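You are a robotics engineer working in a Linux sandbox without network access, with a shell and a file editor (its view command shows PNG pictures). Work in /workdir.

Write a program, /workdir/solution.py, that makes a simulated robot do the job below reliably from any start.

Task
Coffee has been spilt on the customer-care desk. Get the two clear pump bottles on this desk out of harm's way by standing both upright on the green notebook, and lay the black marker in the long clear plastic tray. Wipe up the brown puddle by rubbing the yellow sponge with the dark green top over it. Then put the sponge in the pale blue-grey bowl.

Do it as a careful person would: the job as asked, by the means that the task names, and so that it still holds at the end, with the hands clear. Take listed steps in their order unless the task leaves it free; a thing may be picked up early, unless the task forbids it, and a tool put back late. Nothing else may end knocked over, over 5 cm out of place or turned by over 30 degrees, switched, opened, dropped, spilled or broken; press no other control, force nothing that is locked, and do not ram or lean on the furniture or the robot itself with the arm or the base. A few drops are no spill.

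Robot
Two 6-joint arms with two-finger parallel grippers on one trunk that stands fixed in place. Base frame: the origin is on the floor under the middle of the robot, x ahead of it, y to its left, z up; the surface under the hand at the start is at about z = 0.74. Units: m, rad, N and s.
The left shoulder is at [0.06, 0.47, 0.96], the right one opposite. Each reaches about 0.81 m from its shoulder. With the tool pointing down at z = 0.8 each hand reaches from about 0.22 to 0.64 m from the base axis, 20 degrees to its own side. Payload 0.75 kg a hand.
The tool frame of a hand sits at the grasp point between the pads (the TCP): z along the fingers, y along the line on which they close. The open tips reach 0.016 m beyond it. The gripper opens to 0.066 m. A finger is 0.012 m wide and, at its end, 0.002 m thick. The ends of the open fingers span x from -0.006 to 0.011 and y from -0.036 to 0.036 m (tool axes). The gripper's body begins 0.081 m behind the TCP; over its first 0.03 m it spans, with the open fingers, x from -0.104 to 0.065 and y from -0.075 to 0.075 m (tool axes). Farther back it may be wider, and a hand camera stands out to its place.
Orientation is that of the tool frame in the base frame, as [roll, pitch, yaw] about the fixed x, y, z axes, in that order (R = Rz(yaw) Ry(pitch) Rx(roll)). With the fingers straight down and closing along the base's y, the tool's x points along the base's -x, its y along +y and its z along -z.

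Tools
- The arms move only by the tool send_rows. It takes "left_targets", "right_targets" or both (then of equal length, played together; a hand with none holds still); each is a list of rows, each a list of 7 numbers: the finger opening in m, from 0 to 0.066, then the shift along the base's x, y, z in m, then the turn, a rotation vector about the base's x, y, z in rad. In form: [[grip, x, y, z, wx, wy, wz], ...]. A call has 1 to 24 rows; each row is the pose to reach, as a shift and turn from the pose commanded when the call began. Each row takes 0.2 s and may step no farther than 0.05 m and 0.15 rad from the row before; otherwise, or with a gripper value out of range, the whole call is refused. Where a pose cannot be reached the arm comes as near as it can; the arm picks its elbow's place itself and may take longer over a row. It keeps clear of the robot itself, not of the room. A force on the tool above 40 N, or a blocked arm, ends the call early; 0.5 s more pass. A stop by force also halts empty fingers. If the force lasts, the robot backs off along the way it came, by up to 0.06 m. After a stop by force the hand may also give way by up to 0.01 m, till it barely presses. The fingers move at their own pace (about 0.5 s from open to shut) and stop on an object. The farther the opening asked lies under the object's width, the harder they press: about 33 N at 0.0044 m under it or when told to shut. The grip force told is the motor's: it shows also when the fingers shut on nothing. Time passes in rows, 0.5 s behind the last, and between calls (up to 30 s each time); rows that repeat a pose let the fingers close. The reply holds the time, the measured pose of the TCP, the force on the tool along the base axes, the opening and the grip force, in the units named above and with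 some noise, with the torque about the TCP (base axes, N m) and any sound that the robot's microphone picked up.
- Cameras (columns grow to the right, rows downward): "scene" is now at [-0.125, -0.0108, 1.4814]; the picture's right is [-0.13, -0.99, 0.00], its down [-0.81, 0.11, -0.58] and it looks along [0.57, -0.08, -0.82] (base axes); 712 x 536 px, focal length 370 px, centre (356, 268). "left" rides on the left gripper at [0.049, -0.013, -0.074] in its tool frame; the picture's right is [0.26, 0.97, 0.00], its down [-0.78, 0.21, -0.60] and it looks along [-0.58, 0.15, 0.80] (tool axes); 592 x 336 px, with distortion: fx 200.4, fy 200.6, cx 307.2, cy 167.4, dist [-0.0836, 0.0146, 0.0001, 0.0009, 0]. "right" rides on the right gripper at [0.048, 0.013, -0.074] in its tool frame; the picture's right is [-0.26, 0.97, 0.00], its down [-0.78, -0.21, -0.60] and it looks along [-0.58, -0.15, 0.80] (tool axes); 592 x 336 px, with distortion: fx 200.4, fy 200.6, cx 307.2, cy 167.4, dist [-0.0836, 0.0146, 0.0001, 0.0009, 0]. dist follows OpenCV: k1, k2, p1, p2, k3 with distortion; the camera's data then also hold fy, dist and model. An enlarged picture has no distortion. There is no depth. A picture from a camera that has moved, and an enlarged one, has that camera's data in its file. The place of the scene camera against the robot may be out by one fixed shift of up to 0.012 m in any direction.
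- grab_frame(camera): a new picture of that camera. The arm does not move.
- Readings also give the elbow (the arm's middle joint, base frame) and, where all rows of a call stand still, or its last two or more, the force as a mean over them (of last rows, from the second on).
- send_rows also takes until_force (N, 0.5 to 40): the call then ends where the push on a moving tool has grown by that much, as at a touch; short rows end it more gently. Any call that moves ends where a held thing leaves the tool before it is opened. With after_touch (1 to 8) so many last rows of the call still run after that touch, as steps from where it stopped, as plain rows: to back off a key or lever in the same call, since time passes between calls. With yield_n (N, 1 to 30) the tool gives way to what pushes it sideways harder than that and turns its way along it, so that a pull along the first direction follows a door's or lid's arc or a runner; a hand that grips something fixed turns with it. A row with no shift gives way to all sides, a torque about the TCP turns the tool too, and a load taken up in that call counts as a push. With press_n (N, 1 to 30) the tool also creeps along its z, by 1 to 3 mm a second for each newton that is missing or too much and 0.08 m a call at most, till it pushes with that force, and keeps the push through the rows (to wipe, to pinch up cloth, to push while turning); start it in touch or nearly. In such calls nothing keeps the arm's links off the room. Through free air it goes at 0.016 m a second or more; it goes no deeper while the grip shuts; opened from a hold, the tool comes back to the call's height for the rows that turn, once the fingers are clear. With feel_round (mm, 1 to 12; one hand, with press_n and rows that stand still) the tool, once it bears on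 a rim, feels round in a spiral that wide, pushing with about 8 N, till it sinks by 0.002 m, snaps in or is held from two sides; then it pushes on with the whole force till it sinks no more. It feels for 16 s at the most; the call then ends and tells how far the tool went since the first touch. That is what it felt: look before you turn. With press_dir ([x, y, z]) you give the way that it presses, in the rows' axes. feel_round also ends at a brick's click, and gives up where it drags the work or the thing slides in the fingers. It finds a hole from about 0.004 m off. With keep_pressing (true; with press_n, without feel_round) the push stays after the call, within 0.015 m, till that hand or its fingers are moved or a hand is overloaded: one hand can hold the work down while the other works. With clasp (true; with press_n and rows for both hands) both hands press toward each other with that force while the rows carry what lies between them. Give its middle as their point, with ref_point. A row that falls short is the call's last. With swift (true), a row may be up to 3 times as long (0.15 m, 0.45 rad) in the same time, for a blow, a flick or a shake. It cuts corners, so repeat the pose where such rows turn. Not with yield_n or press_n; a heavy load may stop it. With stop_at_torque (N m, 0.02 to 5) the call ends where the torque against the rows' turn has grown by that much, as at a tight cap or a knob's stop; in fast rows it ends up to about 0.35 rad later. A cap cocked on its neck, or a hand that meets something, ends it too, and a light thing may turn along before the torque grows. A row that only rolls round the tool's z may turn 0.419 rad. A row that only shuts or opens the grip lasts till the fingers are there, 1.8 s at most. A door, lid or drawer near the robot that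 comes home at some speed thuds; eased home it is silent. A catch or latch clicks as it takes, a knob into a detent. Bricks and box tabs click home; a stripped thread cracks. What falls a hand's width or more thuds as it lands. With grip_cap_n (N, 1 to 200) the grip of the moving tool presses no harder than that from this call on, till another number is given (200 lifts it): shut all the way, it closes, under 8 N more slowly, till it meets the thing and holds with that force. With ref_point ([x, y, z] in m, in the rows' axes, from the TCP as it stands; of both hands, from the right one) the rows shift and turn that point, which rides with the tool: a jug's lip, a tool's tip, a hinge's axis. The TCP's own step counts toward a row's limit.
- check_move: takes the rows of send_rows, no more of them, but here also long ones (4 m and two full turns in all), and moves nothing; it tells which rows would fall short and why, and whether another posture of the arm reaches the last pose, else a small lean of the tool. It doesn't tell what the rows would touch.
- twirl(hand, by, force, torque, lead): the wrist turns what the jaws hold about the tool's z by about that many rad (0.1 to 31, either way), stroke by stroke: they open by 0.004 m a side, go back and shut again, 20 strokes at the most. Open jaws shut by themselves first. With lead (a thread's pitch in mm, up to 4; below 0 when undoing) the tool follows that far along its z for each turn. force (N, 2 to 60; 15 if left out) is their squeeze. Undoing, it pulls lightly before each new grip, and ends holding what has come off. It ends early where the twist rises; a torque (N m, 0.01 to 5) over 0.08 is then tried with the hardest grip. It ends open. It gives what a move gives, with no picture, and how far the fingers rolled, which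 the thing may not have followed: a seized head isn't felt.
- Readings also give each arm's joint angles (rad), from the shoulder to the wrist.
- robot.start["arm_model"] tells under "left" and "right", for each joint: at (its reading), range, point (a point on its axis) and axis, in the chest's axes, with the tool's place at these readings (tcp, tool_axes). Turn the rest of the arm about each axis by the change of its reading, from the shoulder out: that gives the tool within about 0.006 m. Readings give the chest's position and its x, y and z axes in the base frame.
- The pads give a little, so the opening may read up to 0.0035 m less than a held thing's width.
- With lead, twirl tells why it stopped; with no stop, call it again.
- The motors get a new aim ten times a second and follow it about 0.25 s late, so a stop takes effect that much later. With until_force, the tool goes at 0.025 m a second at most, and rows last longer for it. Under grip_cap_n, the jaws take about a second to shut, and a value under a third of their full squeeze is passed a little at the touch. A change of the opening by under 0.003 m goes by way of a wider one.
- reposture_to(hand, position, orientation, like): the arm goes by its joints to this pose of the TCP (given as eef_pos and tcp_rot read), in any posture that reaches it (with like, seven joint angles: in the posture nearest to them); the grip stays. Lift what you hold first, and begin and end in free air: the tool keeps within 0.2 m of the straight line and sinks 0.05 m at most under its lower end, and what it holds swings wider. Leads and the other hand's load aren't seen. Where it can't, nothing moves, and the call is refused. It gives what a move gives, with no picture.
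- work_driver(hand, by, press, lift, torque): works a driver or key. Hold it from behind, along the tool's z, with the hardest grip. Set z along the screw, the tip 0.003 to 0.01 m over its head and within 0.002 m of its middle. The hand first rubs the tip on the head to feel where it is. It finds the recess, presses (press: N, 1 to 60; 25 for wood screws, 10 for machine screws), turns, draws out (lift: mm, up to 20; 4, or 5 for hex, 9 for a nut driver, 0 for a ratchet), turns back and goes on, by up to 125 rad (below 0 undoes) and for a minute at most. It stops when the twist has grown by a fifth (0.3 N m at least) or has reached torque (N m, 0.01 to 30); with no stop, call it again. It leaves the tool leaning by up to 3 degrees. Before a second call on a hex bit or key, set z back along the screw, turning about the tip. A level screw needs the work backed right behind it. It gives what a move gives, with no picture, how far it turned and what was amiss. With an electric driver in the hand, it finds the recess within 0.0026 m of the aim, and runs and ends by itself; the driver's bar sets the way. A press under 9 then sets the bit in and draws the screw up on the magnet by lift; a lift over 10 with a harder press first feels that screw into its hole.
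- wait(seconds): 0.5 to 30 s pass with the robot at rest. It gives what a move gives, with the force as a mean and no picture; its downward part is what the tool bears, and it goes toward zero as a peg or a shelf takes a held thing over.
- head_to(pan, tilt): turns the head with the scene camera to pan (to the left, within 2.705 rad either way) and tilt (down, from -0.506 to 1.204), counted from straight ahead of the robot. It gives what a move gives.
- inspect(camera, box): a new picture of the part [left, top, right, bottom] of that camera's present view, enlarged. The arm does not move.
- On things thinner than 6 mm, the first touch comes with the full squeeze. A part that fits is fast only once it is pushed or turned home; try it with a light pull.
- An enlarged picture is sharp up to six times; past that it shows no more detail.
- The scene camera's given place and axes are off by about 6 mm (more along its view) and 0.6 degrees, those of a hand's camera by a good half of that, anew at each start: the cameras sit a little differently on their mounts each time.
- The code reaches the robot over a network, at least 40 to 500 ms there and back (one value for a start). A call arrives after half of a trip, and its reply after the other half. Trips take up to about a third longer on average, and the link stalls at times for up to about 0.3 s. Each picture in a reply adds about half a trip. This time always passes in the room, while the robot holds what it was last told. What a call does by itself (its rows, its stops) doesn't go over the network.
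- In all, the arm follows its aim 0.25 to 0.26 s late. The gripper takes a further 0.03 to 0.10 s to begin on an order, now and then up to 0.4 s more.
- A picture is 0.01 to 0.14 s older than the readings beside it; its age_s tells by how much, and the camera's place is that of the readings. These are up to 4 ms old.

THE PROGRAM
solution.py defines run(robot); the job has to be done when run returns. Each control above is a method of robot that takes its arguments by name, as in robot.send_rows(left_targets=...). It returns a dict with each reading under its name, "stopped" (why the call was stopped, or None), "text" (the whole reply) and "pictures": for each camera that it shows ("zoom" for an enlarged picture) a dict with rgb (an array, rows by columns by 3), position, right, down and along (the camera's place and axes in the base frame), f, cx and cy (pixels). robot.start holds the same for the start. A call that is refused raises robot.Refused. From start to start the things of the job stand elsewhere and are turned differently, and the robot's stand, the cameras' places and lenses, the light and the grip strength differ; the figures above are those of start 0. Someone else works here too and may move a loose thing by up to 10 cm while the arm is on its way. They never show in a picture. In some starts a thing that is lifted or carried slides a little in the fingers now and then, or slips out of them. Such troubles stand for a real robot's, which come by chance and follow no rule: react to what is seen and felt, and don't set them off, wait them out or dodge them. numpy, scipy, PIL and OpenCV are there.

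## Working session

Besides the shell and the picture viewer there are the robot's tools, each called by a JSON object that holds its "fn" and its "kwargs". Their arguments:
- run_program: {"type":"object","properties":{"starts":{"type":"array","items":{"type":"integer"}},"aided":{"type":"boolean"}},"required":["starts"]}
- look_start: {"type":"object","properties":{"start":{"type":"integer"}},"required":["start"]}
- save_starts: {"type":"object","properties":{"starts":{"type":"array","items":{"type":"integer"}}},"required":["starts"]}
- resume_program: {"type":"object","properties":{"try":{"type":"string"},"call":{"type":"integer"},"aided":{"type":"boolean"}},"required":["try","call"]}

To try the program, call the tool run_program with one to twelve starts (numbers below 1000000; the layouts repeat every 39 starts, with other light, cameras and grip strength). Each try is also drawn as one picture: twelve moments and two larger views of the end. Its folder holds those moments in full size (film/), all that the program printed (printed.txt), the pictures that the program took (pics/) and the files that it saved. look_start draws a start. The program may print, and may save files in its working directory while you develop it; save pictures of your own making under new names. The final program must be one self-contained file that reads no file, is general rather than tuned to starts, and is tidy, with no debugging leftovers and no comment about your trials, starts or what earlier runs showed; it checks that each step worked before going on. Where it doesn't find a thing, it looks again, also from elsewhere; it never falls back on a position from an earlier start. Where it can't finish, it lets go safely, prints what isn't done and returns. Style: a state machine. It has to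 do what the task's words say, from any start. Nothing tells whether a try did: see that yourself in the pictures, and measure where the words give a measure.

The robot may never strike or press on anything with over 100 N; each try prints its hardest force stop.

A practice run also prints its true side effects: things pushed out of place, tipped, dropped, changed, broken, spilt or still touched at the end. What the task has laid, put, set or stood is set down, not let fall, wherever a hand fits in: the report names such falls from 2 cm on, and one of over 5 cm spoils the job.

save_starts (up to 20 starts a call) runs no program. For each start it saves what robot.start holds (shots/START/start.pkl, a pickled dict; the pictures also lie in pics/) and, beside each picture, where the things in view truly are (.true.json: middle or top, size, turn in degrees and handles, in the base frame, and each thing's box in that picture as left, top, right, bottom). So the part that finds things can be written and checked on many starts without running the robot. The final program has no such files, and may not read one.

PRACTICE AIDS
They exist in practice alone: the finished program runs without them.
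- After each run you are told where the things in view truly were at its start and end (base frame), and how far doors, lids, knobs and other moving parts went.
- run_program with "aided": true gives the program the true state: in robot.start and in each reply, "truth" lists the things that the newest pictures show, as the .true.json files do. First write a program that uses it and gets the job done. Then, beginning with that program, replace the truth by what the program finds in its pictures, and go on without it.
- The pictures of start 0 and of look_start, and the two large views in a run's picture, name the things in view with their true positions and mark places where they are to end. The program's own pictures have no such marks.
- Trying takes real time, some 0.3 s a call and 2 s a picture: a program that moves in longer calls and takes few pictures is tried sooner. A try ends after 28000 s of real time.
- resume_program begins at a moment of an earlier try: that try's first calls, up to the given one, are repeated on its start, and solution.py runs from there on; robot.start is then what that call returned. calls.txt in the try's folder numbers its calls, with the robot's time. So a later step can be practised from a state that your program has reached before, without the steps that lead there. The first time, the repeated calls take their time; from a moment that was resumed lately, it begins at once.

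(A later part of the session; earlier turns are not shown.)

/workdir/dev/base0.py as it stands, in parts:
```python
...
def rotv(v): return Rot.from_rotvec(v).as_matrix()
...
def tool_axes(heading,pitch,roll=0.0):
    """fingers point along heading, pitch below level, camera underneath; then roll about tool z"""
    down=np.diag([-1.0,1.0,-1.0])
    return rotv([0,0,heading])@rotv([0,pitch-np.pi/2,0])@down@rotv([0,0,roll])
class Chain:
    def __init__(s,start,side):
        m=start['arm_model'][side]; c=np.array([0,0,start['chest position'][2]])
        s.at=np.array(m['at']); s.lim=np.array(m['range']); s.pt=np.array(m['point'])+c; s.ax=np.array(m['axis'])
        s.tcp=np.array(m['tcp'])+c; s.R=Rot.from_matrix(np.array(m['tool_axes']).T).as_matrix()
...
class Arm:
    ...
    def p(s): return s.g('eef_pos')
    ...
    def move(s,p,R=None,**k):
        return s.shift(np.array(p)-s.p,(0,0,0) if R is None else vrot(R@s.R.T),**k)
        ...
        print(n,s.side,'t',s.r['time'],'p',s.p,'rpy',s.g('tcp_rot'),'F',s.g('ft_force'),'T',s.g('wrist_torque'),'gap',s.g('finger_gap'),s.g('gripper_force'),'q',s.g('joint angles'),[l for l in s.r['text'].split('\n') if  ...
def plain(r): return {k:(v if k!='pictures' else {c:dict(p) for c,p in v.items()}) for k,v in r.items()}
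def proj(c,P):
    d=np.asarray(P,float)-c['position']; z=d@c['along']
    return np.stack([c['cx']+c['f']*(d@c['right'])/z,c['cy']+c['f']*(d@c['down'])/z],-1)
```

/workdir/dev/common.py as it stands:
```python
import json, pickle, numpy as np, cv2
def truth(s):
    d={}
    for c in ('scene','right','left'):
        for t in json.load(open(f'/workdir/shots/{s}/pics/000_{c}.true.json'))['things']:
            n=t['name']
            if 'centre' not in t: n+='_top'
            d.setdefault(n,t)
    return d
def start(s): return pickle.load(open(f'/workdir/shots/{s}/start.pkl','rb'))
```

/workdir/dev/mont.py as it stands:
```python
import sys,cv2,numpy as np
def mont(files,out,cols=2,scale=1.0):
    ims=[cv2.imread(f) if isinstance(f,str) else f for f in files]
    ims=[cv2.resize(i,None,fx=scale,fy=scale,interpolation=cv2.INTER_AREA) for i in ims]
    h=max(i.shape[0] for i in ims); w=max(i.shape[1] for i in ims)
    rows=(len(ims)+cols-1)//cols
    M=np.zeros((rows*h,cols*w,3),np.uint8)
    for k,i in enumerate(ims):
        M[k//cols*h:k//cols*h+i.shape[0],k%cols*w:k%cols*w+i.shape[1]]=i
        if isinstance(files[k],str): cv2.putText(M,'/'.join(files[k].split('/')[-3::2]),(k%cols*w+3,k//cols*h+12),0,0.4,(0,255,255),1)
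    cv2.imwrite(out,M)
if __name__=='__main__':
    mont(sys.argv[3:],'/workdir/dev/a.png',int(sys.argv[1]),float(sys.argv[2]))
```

View /workdir/dev/b.png

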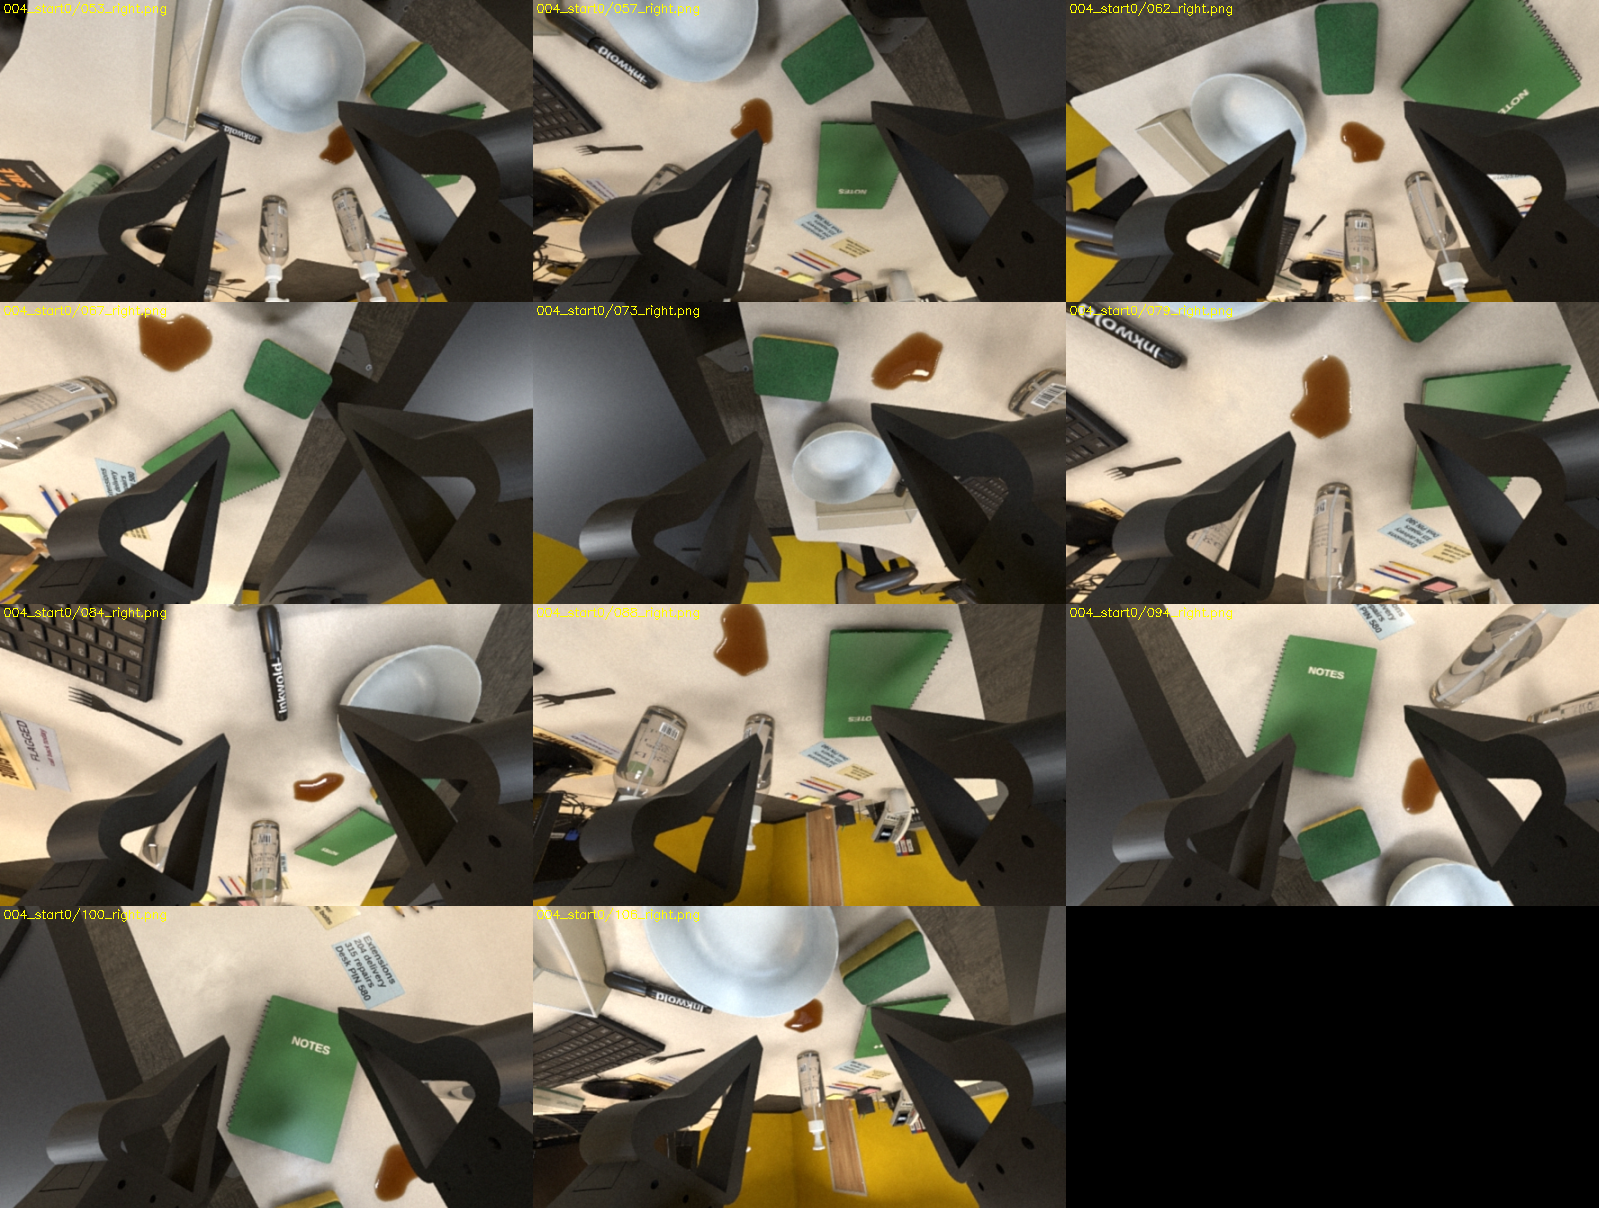

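View /workdir/dev/a.png

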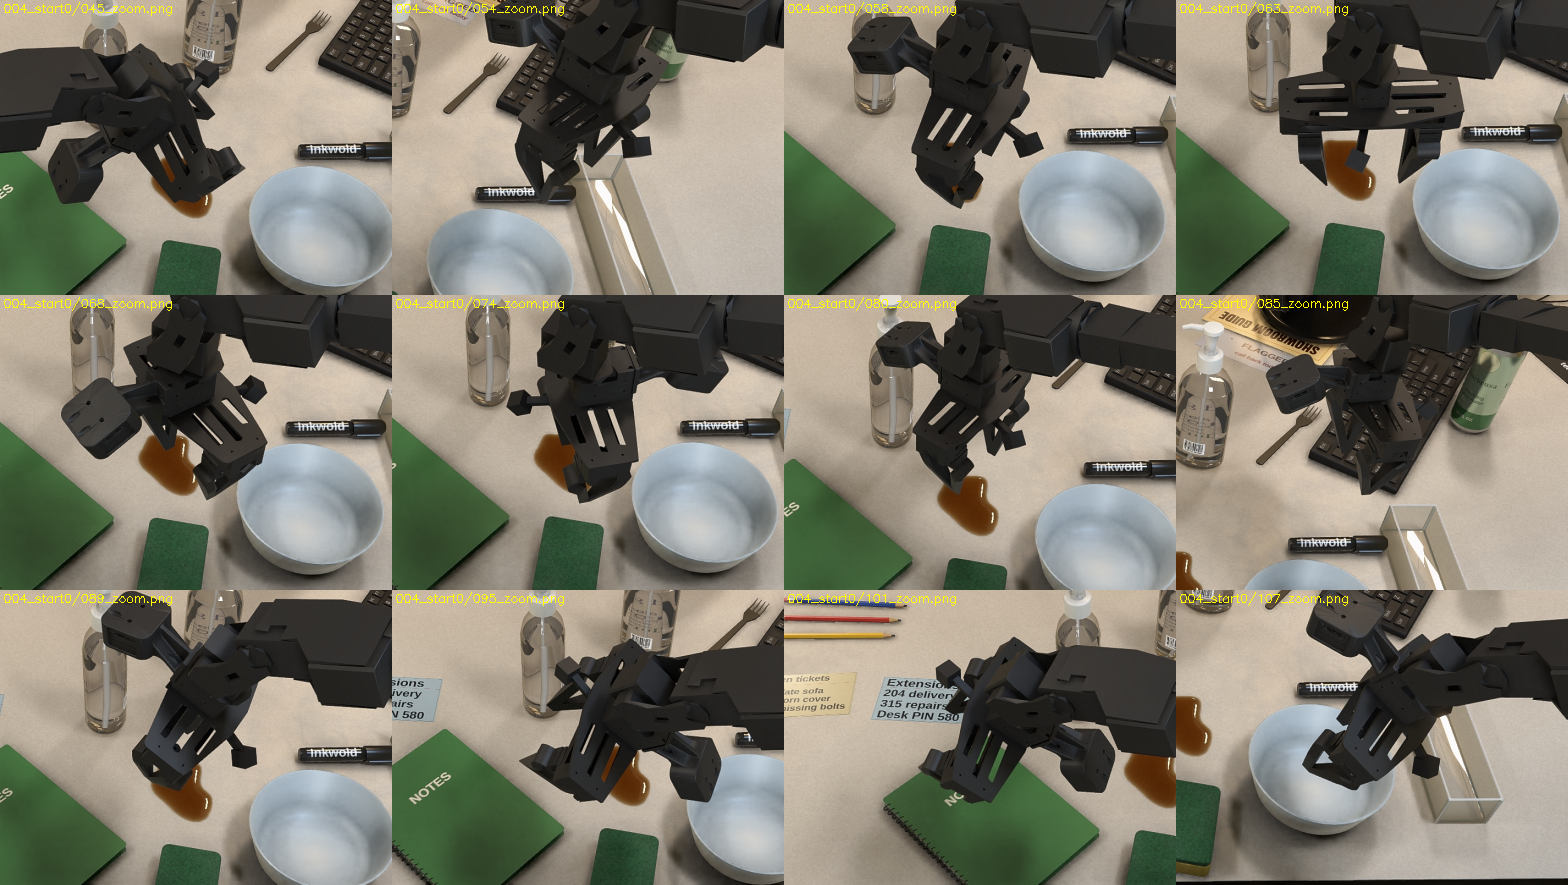

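```bash
cd /workdir/dev; cat > an1.py <<'E'
from common import *
from base0 import *
from mont import mont
from scipy.ndimage import map_coordinates
import sys
np.set_printoptions(precision=1,suppress=True,linewidth=200)
class Cam:
    def __init__(s,p):
        s.rgb=p['rgb']; s.t=np.array(p['position'],float); s.R=Rot.from_matrix(np.array([p['right'],p['down'],p['along']]).T).as_matrix()
        s.f=np.array([p['f'],p.get('fy',p['f'])]); s.c=np.array([p['cx'],p['cy']])-0.5; s.k=p.get('dist',np.zeros(5))
    def moved(s,x):
        import copy; c=copy.copy(s); c.t=s.t+x[:3]; c.R=rotv(x[3:6])@s.R; return c
    def px(s,P):
        d=(np.asarray(P)-s.t)@s.R; z=np.maximum(d[...,2],1e-3); x=d[...,0]/z;y=d[...,1]/z; r=x*x+y*y; k=s.k
        g=1+k[0]*r+k[1]*r*r
        return np.stack([x*g+2*k[2]*x*y+k[3]*(r+2*x*x),y*g+k[2]*(r+2*y*y)+2*k[3]*x*y],-1)*s.f+s.c
    def on(s,uv,z):
        d=np.c_[(uv-s.c)/s.f,np.ones(len(uv))]@s.R.T
        return s.t+d*((z-s.t[2])/d[:,2:])
def samp(im,uv): return map_coordinates(im,[uv[...,1],uv[...,0]],order=1,mode='nearest')
def masks(rgb):
    f=cv2.GaussianBlur(rgb.astype(np.float32),(0,0),0.7); v=f.sum(2); w=np.median(f[v>np.percentile(v,75)],0); f=f/w
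    r,g,b=f.transpose(2,0,1)
    return dict(green=(g>1.15*r+0.02)&(g>1.05*b)&(r<0.62),brown=(r>1.2*g)&(r>1.5*b)&(b<0.5)&(r>0.2),dark=f.max(2)<0.5)
def rect(c,yaw,a,b,z,sides=range(4)):
    R=rotv([0,0,np.radians(yaw)]); C=np.array([[a,-b],[a,b],[-a,b],[-a,-b]])/2; P=[];T=[]
    for i in sides:
        for t in np.linspace(.12,.88,14): P.append([*(C[i]*(1-t)+C[(i+1)%4]*t),0]);T.append([*(C[(i+1)%4]-C[i]),0])
    return np.array(P)@R.T+[c[0],c[1],z],np.array(T)@R.T
def ell(c,yaw,a,b,z,n=40):
    R=rotv([0,0,np.radians(yaw)]); t=np.linspace(0,2*np.pi,n,endpoint=False)
    return np.c_[a*np.cos(t),b*np.sin(t),0*t]@R.T+[c[0],c[1],z],np.c_[-a*np.sin(t),b*np.cos(t),0*t]@R.T
def edges(c,P,T,w):
    u=c.px(P); t=c.px(P+T*1e-3)-u; t/=np.linalg.norm(t,axis=1,keepdims=True); n=np.c_[-t[:,1],t[:,0]]
    o=np.arange(-w,w+.01,.25); f=cv2.GaussianBlur(c.rgb.astype(np.float32),(0,0),1)
    pr=np.stack([samp(f[...,k],u[:,None]+n[:,None]*o[None,:,None]) for k in range(3)],-1)
    g=np.linalg.norm(np.gradient(pr,axis=1),axis=2); ok=(u>5).all(1)&(u<np.array(c.rgb.shape[1::-1])-5).all(1)
    return u+n*o[g.argmax(1)][:,None],n*ok[:,None]
def scene_cal(maps,t):
    n=t['notebook'];b=t['plastic bowl'];tr=t['acrylic pen tray']
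    M=[rect(n['centre'],n['yaw'],.155,.21,.7515,(0,1,3)),ell(b['centre'],b['yaw'],.078,.076,.7955),rect(tr['centre'],tr['yaw'],.214,.057,.788)]
    for k in ('front','back'):
        h=t[k+' sanitizer bottle pump']['handles'][0]; M.append(ell(h,0,.0125,.0125,h[2],20))
    P=np.vstack([m[0] for m in M]);T=np.vstack([m[1] for m in M])
    m=masks(maps[0].rgb)['green'].astype(np.uint8); cs=max(cv2.findContours(m,0,1)[0],key=cv2.contourArea)[:,0]
    q=cv2.minAreaRect(maps[0].on(cs,.752)[:,:2].astype(np.float32)*1000); x=np.zeros(6); x[:2]=np.array(n['centre'][:2])-np.array(q[0])/1000
    for w in (12,10,8,6,4,3,2,2):
        E=[edges(c.moved(x),P,T,w) for c in maps]
        x=least_squares(lambda x:np.r_[np.concatenate([((c.moved(x).px(P)-e)*n).sum(1) for c,(e,n) in zip(maps,E)]),x*100],x,loss='cauchy',f_scale=w/4).x
    return x,P
def draw(c,P,col=(255,0,255)):
    im=c.rgb[...,::-1].copy()
    for u in c.px(P):
        if abs(u).max()<3000: cv2.circle(im,tuple(np.round(u).astype(int)),0,col,-1)
    return im
if __name__=='__main__':
  out=[];ims=[]
  for run in sys.argv[1:]:
    log=pickle.load(open(f'../runs/{run}/log.pkl','rb')); t=truth(0)
    maps=[Cam(l[1]['pictures']['zoom']) for l in log if l[0]=='map']
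    x,P=scene_cal(maps,t); print(run,'scene',x[:3]*1000,np.degrees(x[3:])); maps=[m.moved(x) for m in maps]; xs=x
    if not ims: mont([draw(m,P) for m in maps],'b.png')
    def outline(c,kind,p,z):
        cs=cv2.findContours(masks(c.rgb)[kind].astype(np.uint8),0,1)[0]
        k=max(cs,key=lambda k:cv2.pointPolygonTest(k,tuple(c.px(np.array(p,float))),True))[:,0]
        return c.on(k[::len(k)//70],z)
    sp=np.array(t['sponge']['corners']); d=sp[0]-sp[3]
    O=[('green',outline(maps[0],'green',t['notebook']['centre'],.751)),('brown',outline(maps[1],'brown',[.42,-.075,.74],.741)),('green',rect(t['sponge']['centre'],np.degrees(np.arctan2(d[1],d[0])),.09,.06,.770)[0]),('dark',outline(maps[1],'dark',t['marker cap']['centre'],.749))]
    poses=[l for l in log if l[0]=='pose']
    for side in ('left','right'):
      L=[l for l in poses if l[1]==side]
      fm=np.max([l[3]['pictures'][side]['rgb'].max(2) for l in L],0)<110; fm=cv2.dilate(fm.astype(np.uint8),np.ones((9,9))); fm[:3]=fm[-3:]=1;fm[:,:3]=fm[:,-3:]=1
      for l in L:
        c=Cam(l[3]['pictures'][side]); ms=masks(c.rgb); D={}
        for k,m in ms.items():
            m=(m&(fm==0)).astype(np.uint8); cv2.drawContours(m,cv2.findContours(m,0,1)[0],-1,1,-1); m=cv2.morphologyEx(m,cv2.MORPH_OPEN,np.ones((3,3)))
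            D[k]=np.where(m,0.5-cv2.distanceTransform(m,2,5),cv2.distanceTransform(1-m,2,5)-0.5)
        best=None
        for x0 in [np.zeros(3)]+list(np.random.RandomState(0).randn(6,3)*.04):
          x=np.r_[0,0,0,x0]
          for fs in (10,4,2,1,1):
            vis=[samp(fm.astype(float),c.moved(x).px(P))<.01 for k,P in O]
            r=least_squares(lambda x:np.r_[np.concatenate([samp(D[k],c.moved(x).px(P[v])) for (k,P),v in zip(O,vis)]),x[:3]*fs*50],x,loss='cauchy',f_scale=fs,diff_step=None,x_scale=.01); x=r.x
          sc=np.mean(abs(r.fun)<1)
          if best is None or sc>best[0]: best=(sc,x)
        sc,x=best; c2=c.moved(x); rd=l[2]; p=np.array(rd[side+'_eef_pos']); R=Rot.from_euler('xyz',rd[side+'_tcp_rot']).as_matrix()
        dp=c2.t+rotv(x[3:])@(p-c.t)-p; q=np.array(rd[side+'_joint angles']); H=rotv([0,0,q[0]*(1 if side=='right' else -1)])
        print(side[0],'q',np.degrees(q[[0,1,3,5,6]]).round(),'fit %.2f'%sc,'dTCP(arm)',dp@H*1000,'rot(arm)',np.degrees(x[3:]@H),'rot(tool)',np.degrees(x[3:]@R))
        out.append((run,side,q,p,R,dp,x,xs,sc)); ims.append(draw(c2,np.vstack([o[1] for o in O])))
  pickle.dump(out,open('an1.pkl','wb')); mont(ims[1:18:2],'a.png',3,0.9)
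E
python3 an1.py 004_start0 004_start39 004_start78
```

```text
004_start0 scene [ 8.8 16.2  3.5] [-0.7  1.6 -1.3]
l q [ 43.  -3. 115.  68.   1.] fit 0.93 dTCP(arm) [ 4.   5.  -1.8] rot(arm) [-0.8  0.9 -0.1] rot(tool) [0.8 0.9 0.1]
l q [60. 29. 77. 75. -0.] fit 0.88 dTCP(arm) [ 2.5  3.6 -5.1] rot(arm) [-0.9  0.9 -0. ] rot(tool) [0.9 0.9 0. ]
l q [61. 29. 76. 76. 60.] fit 0.82 dTCP(arm) [12.7  7.6 -2.2] rot(arm) [-1.7  5.4  0. ] rot(tool) [-3.9  4.2  0. ]
l q [ 61.  29.  76.  77. 141.] fit 0.92 dTCP(arm) [-7.8  1.7 -3. ] rot(arm) [-0.9  0.7  0. ] rot(tool) [-1.1  0.1  0. ]
l q [65. 46. 60. 66. -1.] fit 0.61 dTCP(arm) [  6.2   1.3 -10.4] rot(arm) [1.3 1.3 1.3] rot(tool) [-1.4  1.3 -1.2]
l q [ 49. -10. 131.  28.   1.] fit 0.85 dTCP(arm) [ 5.9  4.  -1.5] rot(arm) [-0.5  1.   0.8] rot(tool) [-0.   1.  -0.9]
l q [ 64.  35.  76.  25. 174.] fit 0.77 dTCP(arm) [  4.3 -15.5 -18.1] rot(arm) [ 5.7  3.5 -0.2] rot(tool) [ 3.3 -4.   4.2]
r q [ 37.   3. 108.  69.   0.] fit 0.68 dTCP(arm) [-5.8  8.4  0.7] rot(arm) [-2.6 -0.8  0.5] rot(tool) [ 2.6 -0.9 -0.5]
r q [58. 23. 85. 72. -0.] fit 0.71 dTCP(arm) [-2.3  1.4 -3.2] rot(arm) [-2.1 -0.6  1.6] rot(tool) [ 2.1 -0.6 -1.6]
r q [59. 24. 84. 73. 60.] fit 0.82 dTCP(arm) [-1.3 -2.9 -0.5] rot(arm) [-0.2 -0.1  1.9] rot(tool) [-0.  -0.3 -1.9]
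r q [ 58.  24.  83.  74. -60.] fit 0.75 dTCP(arm) [-6.5 -0.9 -8.4] rot(arm) [-1.6 -3.5  1.1] rot(tool) [ 3.8 -0.3 -1.1]
r q [ 59.  25.  83.  73. 141.] fit 0.90 dTCP(arm) [-7.2  6.4 -9.4] rot(arm) [-2.8 -2.3  2.4] rot(tool) [-3.7 -0.  -2.3]
r q [49. 39. 69. 72. -1.] fit 0.73 dTCP(arm) [-1.2 -1.5  1.6] rot(arm) [-1.   0.4  1.5] rot(tool) [ 1.   0.5 -1.5]
r q [ 24.  27.  85.  70. -70.] fit 0.77 dTCP(arm) [-4.  -2.3  5.3] rot(arm) [-1.1  0.2  0.8] rot(tool) [ 0.2  1.2 -0.8]
r q [56. 19. 95. 43.  3.] fit 0.85 dTCP(arm) [ 1.5 -0.5  2.1] rot(arm) [-1.5  1.1  1.2] rot(tool) [ 0.9  1.  -1.8]
r q [ 59.  20. 102.  14. 175.] fit 0.89 dTCP(arm) [-5.5  6.6 -2.3] rot(arm) [-2.8 -1.7  1.8] rot(tool) [-1.   1.6 -3.2]
r q [ 65.  41.  66.  30. 173.] fit 0.87 dTCP(arm) [1.6 2.5 1.5] rot(arm) [-1.8  0.2  1.3] rot(tool) [-0.4 -0.2 -2.2]
r q [ 47.  -6. 135.  22.  -7.] fit 0.57 dTCP(arm) [ 0.1  2.  -0.5] rot(arm) [-1.9  0.   1.4] rot(tool) [ 1.   0.1 -2.2]
004_start39 scene [ 5.6 12.9 12.5] [-0.7  1.4 -0.5]
l q [ 43.  -5. 116.  68.   1.] fit 0.82 dTCP(arm) [ -2.2 -12.1   8.5] rot(arm) [2.2 0.8 0.8] rot(tool) [-2.3  0.8 -0.8]
l q [60. 29. 76. 75. -0.] fit 0.80 dTCP(arm) [-1.6  0.2  1.9] rot(arm) [-0.6  0.9  0. ] rot(tool) [ 0.6  0.9 -0. ]
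l q [61. 29. 76. 76. 60.] fit 0.89 dTCP(arm) [17.   3.8  3.3] rot(arm) [-1.5  6.4 -0.1] rot(tool) [-4.8  4.6  0.2]
l q [ 61.  29.  76.  76. 141.] fit 0.88 dTCP(arm) [-4.5  2.8  3.4] rot(arm) [-0.9  0.3 -0. ] rot(tool) [-0.9  0.3  0. ]
l q [65. 46. 60. 66. -1.] fit 0.61 dTCP(arm) [ 1.  -2.2 -5. ] rot(arm) [1.5 1.1 1.2] rot(tool) [-1.7  1.1 -1. ]
l q [ 49. -10. 131.  28.   1.] fit 0.77 dTCP(arm) [-0.8 -2.5  3. ] rot(arm) [0.3 1.1 1.4] rot(tool) [-1.   1.1 -1. ]
l q [ 64.  35.  75.  25. 174.] fit 0.77 dTCP(arm) [ -4.1 -11.7  -8.3] rot(arm) [ 5.3  0.9 -0.1] rot(tool) [ 3.6 -1.4  3.8]
r q [ 37.   4. 107.  69.  -1.] fit 0.79 dTCP(arm) [-8.3 29.6  3.3] rot(arm) [-5.6 -1.2 -1.4] rot(tool) [ 5.6 -1.2  1.4]
r q [58. 24. 84. 72. -1.] fit 0.73 dTCP(arm) [-3.1  6.6 -4.8] rot(arm) [-3.  -1.2  1.1] rot(tool) [ 3.  -1.2 -1.1]
r q [59. 24. 84. 73. 61.] fit 0.77 dTCP(arm) [-2.1 -0.3 -1.1] rot(arm) [-0.3 -1.8  1.1] rot(tool) [-1.5 -1.2 -1.1]
r q [ 58.  24.  83.  74. -61.] fit 0.72 dTCP(arm) [-9.8  1.2 -6.4] rot(arm) [-1.8 -3.6  0.6] rot(tool) [ 4.1 -0.2 -0.7]
r q [ 59.  24.  84.  73. 140.] fit 0.90 dTCP(arm) [-4.6  5.1 -7.2] rot(arm) [-3.2 -2.9  2.1] rot(tool) [-4.4  0.1 -2. ]
r q [49. 39. 69. 73. -1.] fit 0.72 dTCP(arm) [-1.1  2.6  5.1] rot(arm) [-1.1  0.6  0.9] rot(tool) [ 1.1  0.6 -0.9]
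r q [ 24.  28.  84.  70. -71.] fit 0.76 dTCP(arm) [-6.9  2.9  0.3] rot(arm) [-0.7 -0.4  0.2] rot(tool) [ 0.6  0.5 -0.2]
r q [56. 19. 95. 43.  2.] fit 0.85 dTCP(arm) [1.4 1.4 4.3] rot(arm) [-0.9  1.2  1. ] rot(tool) [ 0.4  1.2 -1.3]
r q [ 59.  20. 102.  13. 171.] fit 0.88 dTCP(arm) [-8.2  5.6 -0.3] rot(arm) [-3.4 -2.5  1.5] rot(tool) [-1.8  2.2 -3.5]
r q [ 65.  41.  66.  30. 173.] fit 0.84 dTCP(arm) [ 1.  -0.5  3.5] rot(arm) [-1.8 -0.   0.9] rot(tool) [-0.7 -0.1 -1.9]
r q [ 47.  -6. 136.  22.  -6.] fit 0.62 dTCP(arm) [-3.9  2.4 -0.9] rot(arm) [-1.3 -0.6  1.6] rot(tool) [ 0.4 -0.5 -2. ]
004_start78 scene [16.8 10.8 11.1] [-0.4  1.8 -0.5]
l q [ 43.  -4. 116.  67.   1.] fit 0.96 dTCP(arm) [ 1.4  1.7 -0.5] rot(arm) [-0.4  0.2  0. ] rot(tool) [ 0.4  0.2 -0. ]
l q [60. 29. 76. 75. -1.] fit 0.84 dTCP(arm) [1.1 0.6 2.4] rot(arm) [-0.9  1.   0.3] rot(tool) [ 0.9  1.  -0.3]
l q [61. 29. 76. 76. 61.] fit 0.81 dTCP(arm) [29.6 10.1  4.3] rot(arm) [-3.2 10.3  0. ] rot(tool) [-7.3  7.9  0.2]
l q [ 61.  29.  76.  77. 141.] fit 0.92 dTCP(arm) [-11.2  -0.7   3.1] rot(arm) [-0.3 -0.7  0.3] rot(tool) [ 0.2  0.7 -0.4]
l q [65. 46. 61. 66. -1.] fit 0.63 dTCP(arm) [ 4.5 -2.  -5.1] rot(arm) [0.9 1.1 1.5] rot(tool) [-1.1  1.  -1.4]
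l q [ 49. -10. 131.  28.   0.] fit 0.81 dTCP(arm) [1.8 1.4 3.6] rot(arm) [-0.8  1.2  1.2] rot(tool) [ 0.   1.2 -1.5]
l q [ 64.  36.  75.  25. 175.] fit 0.75 dTCP(arm) [ -5.7 -14.6 -10.2] rot(arm) [5.2 1.2 0.2] rot(tool) [ 3.7 -1.7  3.5]
r q [ 37.   2. 108.  69.   1.] fit 0.69 dTCP(arm) [-6.7 14.4 -0.2] rot(arm) [-3.3 -0.7  0. ] rot(tool) [ 3.3 -0.7 -0.1]
r q [58. 24. 84. 72. -0.] fit 0.69 dTCP(arm) [-3.7  4.9 -6.4] rot(arm) [-2.9 -0.9  1.5] rot(tool) [ 2.9 -0.9 -1.5]
r q [59. 24. 84. 73. 61.] fit 0.74 dTCP(arm) [-9.1  0.1 -7.6] rot(arm) [-0.7 -3.1  1.3] rot(tool) [-2.3 -2.2 -1.2]
r q [ 58.  24.  84.  74. -61.] fit 0.71 dTCP(arm) [-8.3  1.2 -8.2] rot(arm) [-1.7 -3.5  0.9] rot(tool) [ 3.9 -0.2 -0.9]
r q [ 59.  24.  84.  73. 141.] fit 0.91 dTCP(arm) [-9.2  5.2 -9.3] rot(arm) [-2.2 -3.2  2.1] rot(tool) [-3.8  1.1 -2. ]
r q [49. 39. 69. 72. -1.] fit 0.66 dTCP(arm) [-1.4  1.8  2.5] rot(arm) [-1.3  0.9  1.2] rot(tool) [ 1.3  1.  -1.2]
r q [ 24.  27.  85.  70. -70.] fit 0.72 dTCP(arm) [-9.   1.   2.8] rot(arm) [-1.4 -0.5  0.4] rot(tool) [ 1.   1.1 -0.4]
r q [56. 19. 95. 43.  2.] fit 0.82 dTCP(arm) [1.6 1.3 2.1] rot(arm) [-1.3  1.4  1. ] rot(tool) [ 0.8  1.4 -1.5]
r q [ 59.  20. 102.  14. 174.] fit 0.85 dTCP(arm) [-8.9  8.4 -3. ] rot(arm) [-3.4 -2.4  2. ] rot(tool) [-1.5  2.3 -3.8]
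r q [ 65.  41.  65.  30. 173.] fit 0.89 dTCP(arm) [1.3 2.5 1.5] rot(arm) [-1.7  0.1  1.3] rot(tool) [-0.2 -0.1 -2.1]
r q [ 47.  -6. 135.  23.  -7.] fit 0.64 dTCP(arm) [-2.7  2.8 -3.5] rot(arm) [-1.9 -0.3  1.6] rot(tool) [ 0.9 -0.2 -2.3]
```

View /workdir/dev/a.png

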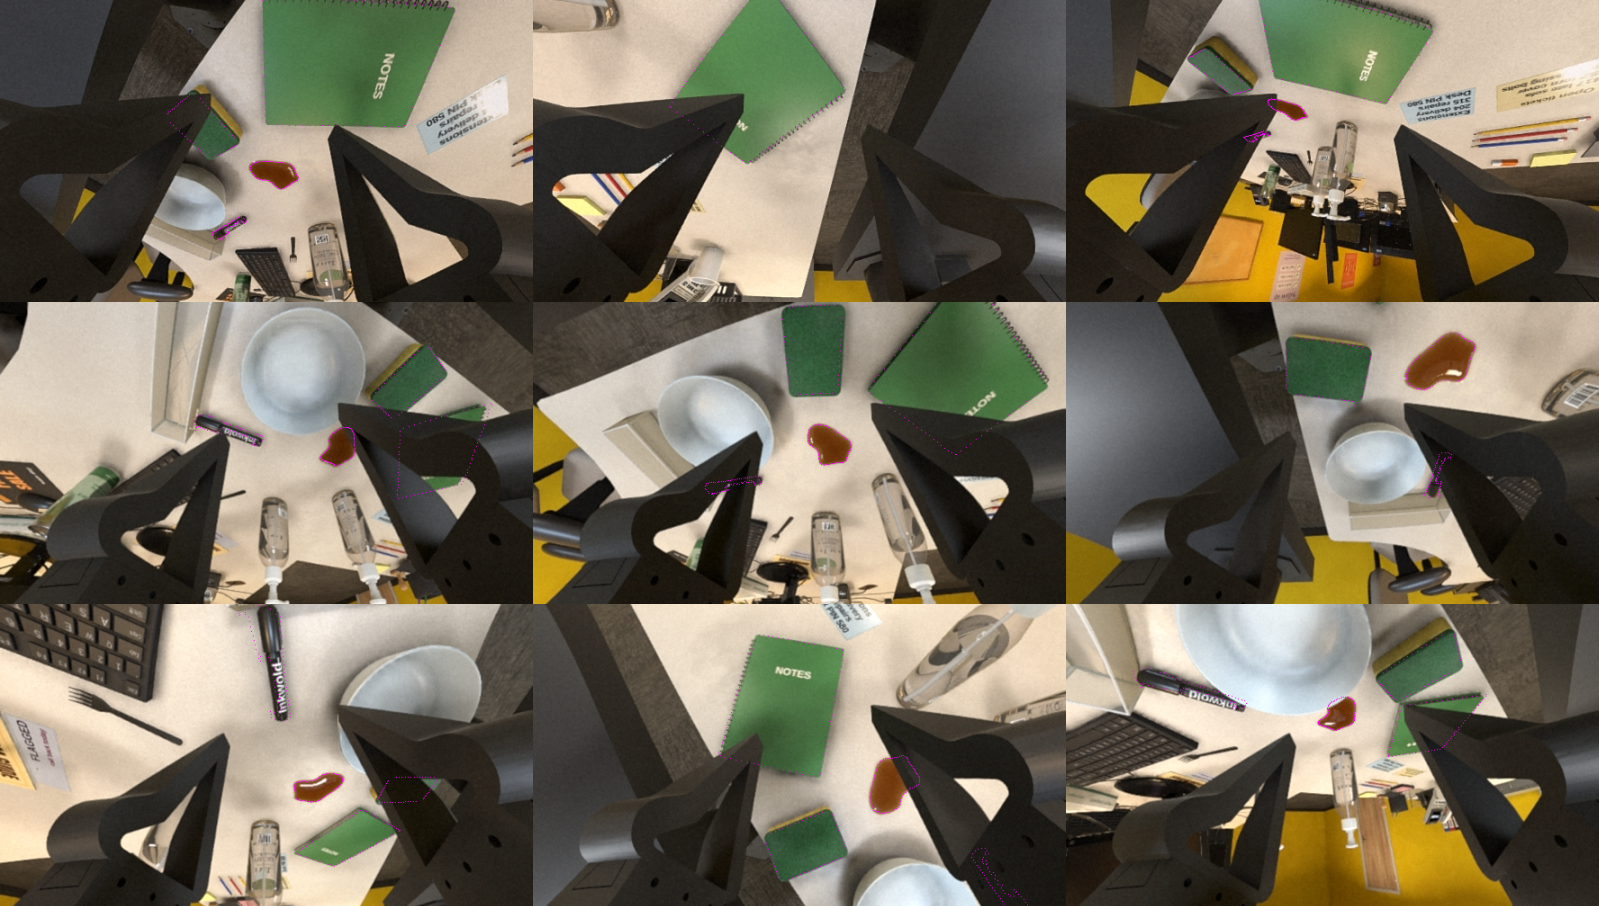

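View /workdir/dev/b.png

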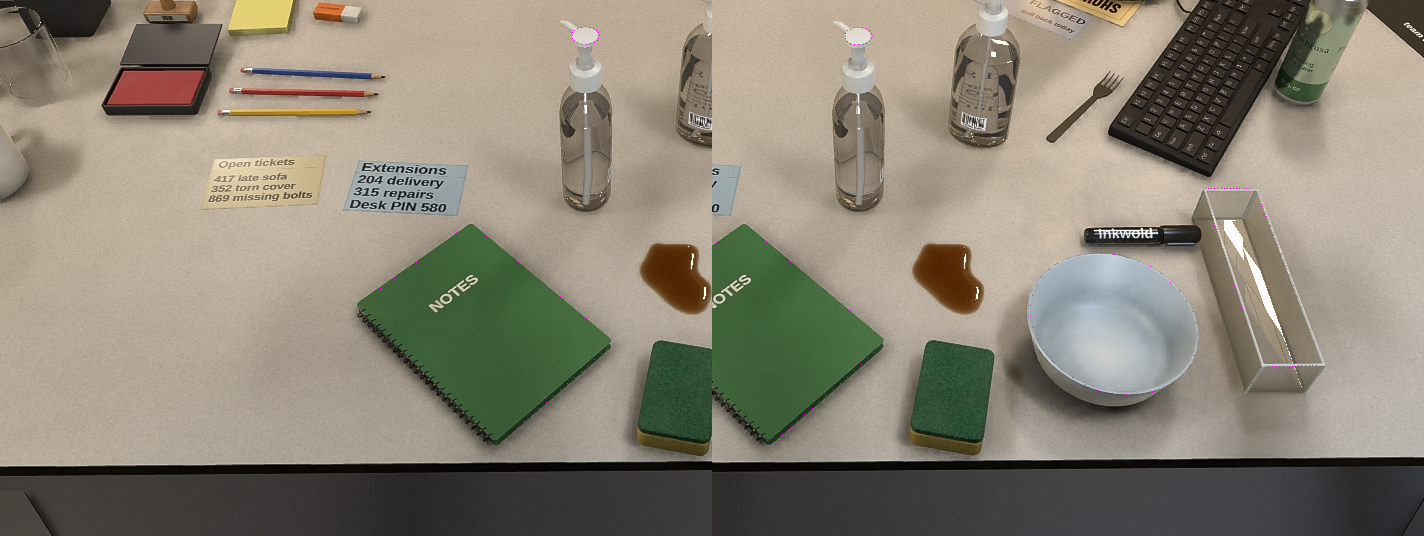

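```bash
cd /workdir/dev; cat > e2.py <<'E'
def run(robot):
    log=[('start',plain(robot.start))]
    A={s:Arm(robot,s) for s in ('left','right')}
    def park(a):
        sg=np.sign(a.sh[1]); a.move([a.p[0],a.p[1],max(1.05,a.p[2])]); a.move([0.33,sg*0.52,1.08],tool_axes(0,np.pi/2))
    for a in A.values(): park(a)
    for pan,tilt in ((-0.6,0.87),(0.6,0.87),(0.5,0.4),(0,0.4),(-0.6,0.4),(0,0.87)):
        robot.head_to(pan=pan,tilt=tilt); robot.wait(seconds=0.5)
        r=robot.grab_frame(camera='scene'); sc=r['pictures']['scene']; log.append(('scene',plain(r)))
    def zoom(p,k):
        u,v=proj(sc,p); w,h=356/k,268/k
        return robot.inspect(camera='scene',box=[int(u-w),int(v-h),int(u+w),int(v+h)])
    T={t['name']:t for t in r['truth'] if 'centre' in t}
    for n,t in T.items():
        if 'key' not in n and n not in ('mug','marker cap','pencil'): log.append(('obj',n,plain(zoom(t['centre'],5.5))))
    log.append(('obj','cards',plain(zoom([0.55,0.3,0.74],5))))
    log.append(('obj','puddle',plain(zoom([0.42,-0.07,0.74],5.5))))
    a=A['right']
    p=np.array([0.30,0.12,0.93]); v=p-sc['position']; v/=np.linalg.norm(v)
    z=np.array([0.45,0.85,-0.3]); z-=v*(z@v); z/=np.linalg.norm(z); print(z)
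    p=np.array([0.33,0.22,0.93]); z=np.array([0.2,0.95,0.0]); 
    for k in range(3):
        v=p-0.04*z-sc['position']; v/=np.linalg.norm(v); z-=v*(z@v); z/=np.linalg.norm(z)
    print(z)
    a.move([0.3,-0.1,1.0],tool_axes(1.0,1.2))
    a.move([0.27,0.27,0.9],tool_axes(1.25,0.45))
    for ro in (0,-0.9,0.6,1.3):
        a.move([0.27,0.27,0.9],tool_axes(1.25,0.45,ro)); a.r=robot.wait(seconds=0.5)
        log.append(('grip',plain(a.r),plain(zoom(a.p-0.06*a.R[:,2],4.5))))
    pickle.dump(log,open('log.pkl','wb'))
E
cat base0.py e2.py > ../solution.py
```

```text
(no output)
```

{"fn": "run_program", "kwargs": {"starts": [0], "aided": true}}

```text
start 0: the program ran to its end; ended at 43 s after 46 calls; force stops 1, the hardest at 40 N; side effects: sponge was laid on the spill, not wiped over it; picture: runs/005_start0/film.png
truly, at the start (base frame, m): front sanitizer bottle middle [0.547, 0.009, 0.835], turned 172.0 degrees; notebook middle [0.369, 0.113, 0.746], turned -45.0 degrees; back sanitizer bottle middle [0.643, -0.13, 0.831], turned 67.0 degrees; marker middle [0.48, -0.283, 0.749], turned -180.0 degrees; acrylic pen tray top [0.402, -0.38, 0.743], turned 180.0 degrees; sponge middle [0.285, -0.076, 0.756]; plastic bowl middle [0.342, -0.224, 0.768], turned -165.0 degrees; mug middle [0.59, 0.68, 0.787], turned 20.0 degrees; front sanitizer bottle pump middle [0.55, 0.011, 0.95], slid to -0.0 (shut 0.0, open 0.013); back sanitizer bottle pump middle [0.644, -0.126, 0.942], slid to -0.0 (shut 0.0, open 0.013); acrylic pen tray middle [0.402, -0.38, 0.764], turned 180.0 degrees; marker cap middle [0.479, -0.331, 0.75], turned -180.0 degrees; coaching phone speaker key middle [0.641, 0.781, 0.78], slid to 0.0 (shut 0.0, open 0.002);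 coaching phone mute key middle [0.659, 0.781, 0.801], slid to 0.0 (shut 0.0, open 0.002); coaching phone hold key middle [0.677, 0.781, 0.823], slid to 0.0 (shut 0.0, open 0.002); coaching phone hash key middle [0.641, 0.815, 0.78], slid to 0.0 (shut 0.0, open 0.002)
truly, at the end (base frame, m): front sanitizer bottle middle [0.547, 0.009, 0.835], turned 172.0 degrees; notebook middle [0.369, 0.113, 0.746], turned -45.0 degrees; back sanitizer bottle middle [0.643, -0.13, 0.831], turned 67.0 degrees; marker middle [0.48, -0.283, 0.749], turned -180.0 degrees; sponge middle [0.285, -0.076, 0.756]; plastic bowl middle [0.342, -0.224, 0.768], turned -165.0 degrees; extension card middle [0.56, 0.21, 0.74], turned -94.0 degrees; ticket card middle [0.57, 0.37, 0.74], turned -87.0 degrees; front sanitizer bottle pump middle [0.55, 0.011, 0.95], slid to -0.0 (shut 0.0, open 0.013); mug middle [0.59, 0.68, 0.787], turned 20.0 degrees; pencil middle [0.68, 0.358, 0.743], turned 180.0 degrees
truly, parts that move: front sanitizer bottle pump slides from 0 (shut) to 13 (open) mm: -0 at the start, -0 to -0 on the way, -0 at the end; back sanitizer bottle pump slides from 0 (shut) to 13 (open) mm: -0 at the start, -0 to -0 on the way, -0 at the end; coaching phone speaker key slides from 0 (shut) to 2 (open) mm: 0 at the start, 0 to 0 on the way, 0 at the end; coaching phone mute key slides from 0 (shut) to 2 (open) mm: 0 at the start, 0 to 0 on the way, 0 at the end; coaching phone hold key slides from 0 (shut) to 2 (open) mm: 0 at the start, 0 to 0 on the way, 0 at the end; coaching phone hash key slides from 0 (shut) to 2 (open) mm: 0 at the start, 0 to 0 on the way, 0 at the end; coaching phone six key slides from 0 (shut) to 2 (open) mm: 0 at the start, 0 to 0 on the way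, 0 at the end; control key slides from 0 (shut) to 3 (open) mm: 0 at the start, 0 to 0 on the way, 0 at the end
[0.0880885  0.95831409 0.27179867]
[-0.01146105  0.95531085  0.2953808 ]
STOP stopped in row 1 (right hand): the force on the tool passed its limit at 40 N (the readings are from after the stop); the commanded pose is now the measured one
```

```bash
cd /workdir/dev; cat ../runs/005_start0/calls.txt | tail -22 | tr '\n' ';'; python3 mont.py 2 1 $(ls ../runs/005_start0/pics/*_zoom.png | tail -n 4)
```

```text
25 21.9 s inspect;26 22.0 s inspect;27 22.1 s inspect;28 22.2 s inspect;29 22.3 s inspect;30 22.4 s inspect;31 22.5 s inspect;32 22.6 s inspect;33 26.2 s send_rows;34 29.5 s send_rows;35 30.9 s send_rows;36 31.9 s wait;37 32.0 s inspect;38 34.2 s send_rows;39 35.2 s wait;40 35.3 s inspect;41 38.5 s send_rows;42 39.6 s wait;43 39.6 s inspect;44 41.4 s send_rows;45 42.5 s wait;46 42.6 s inspect;
```

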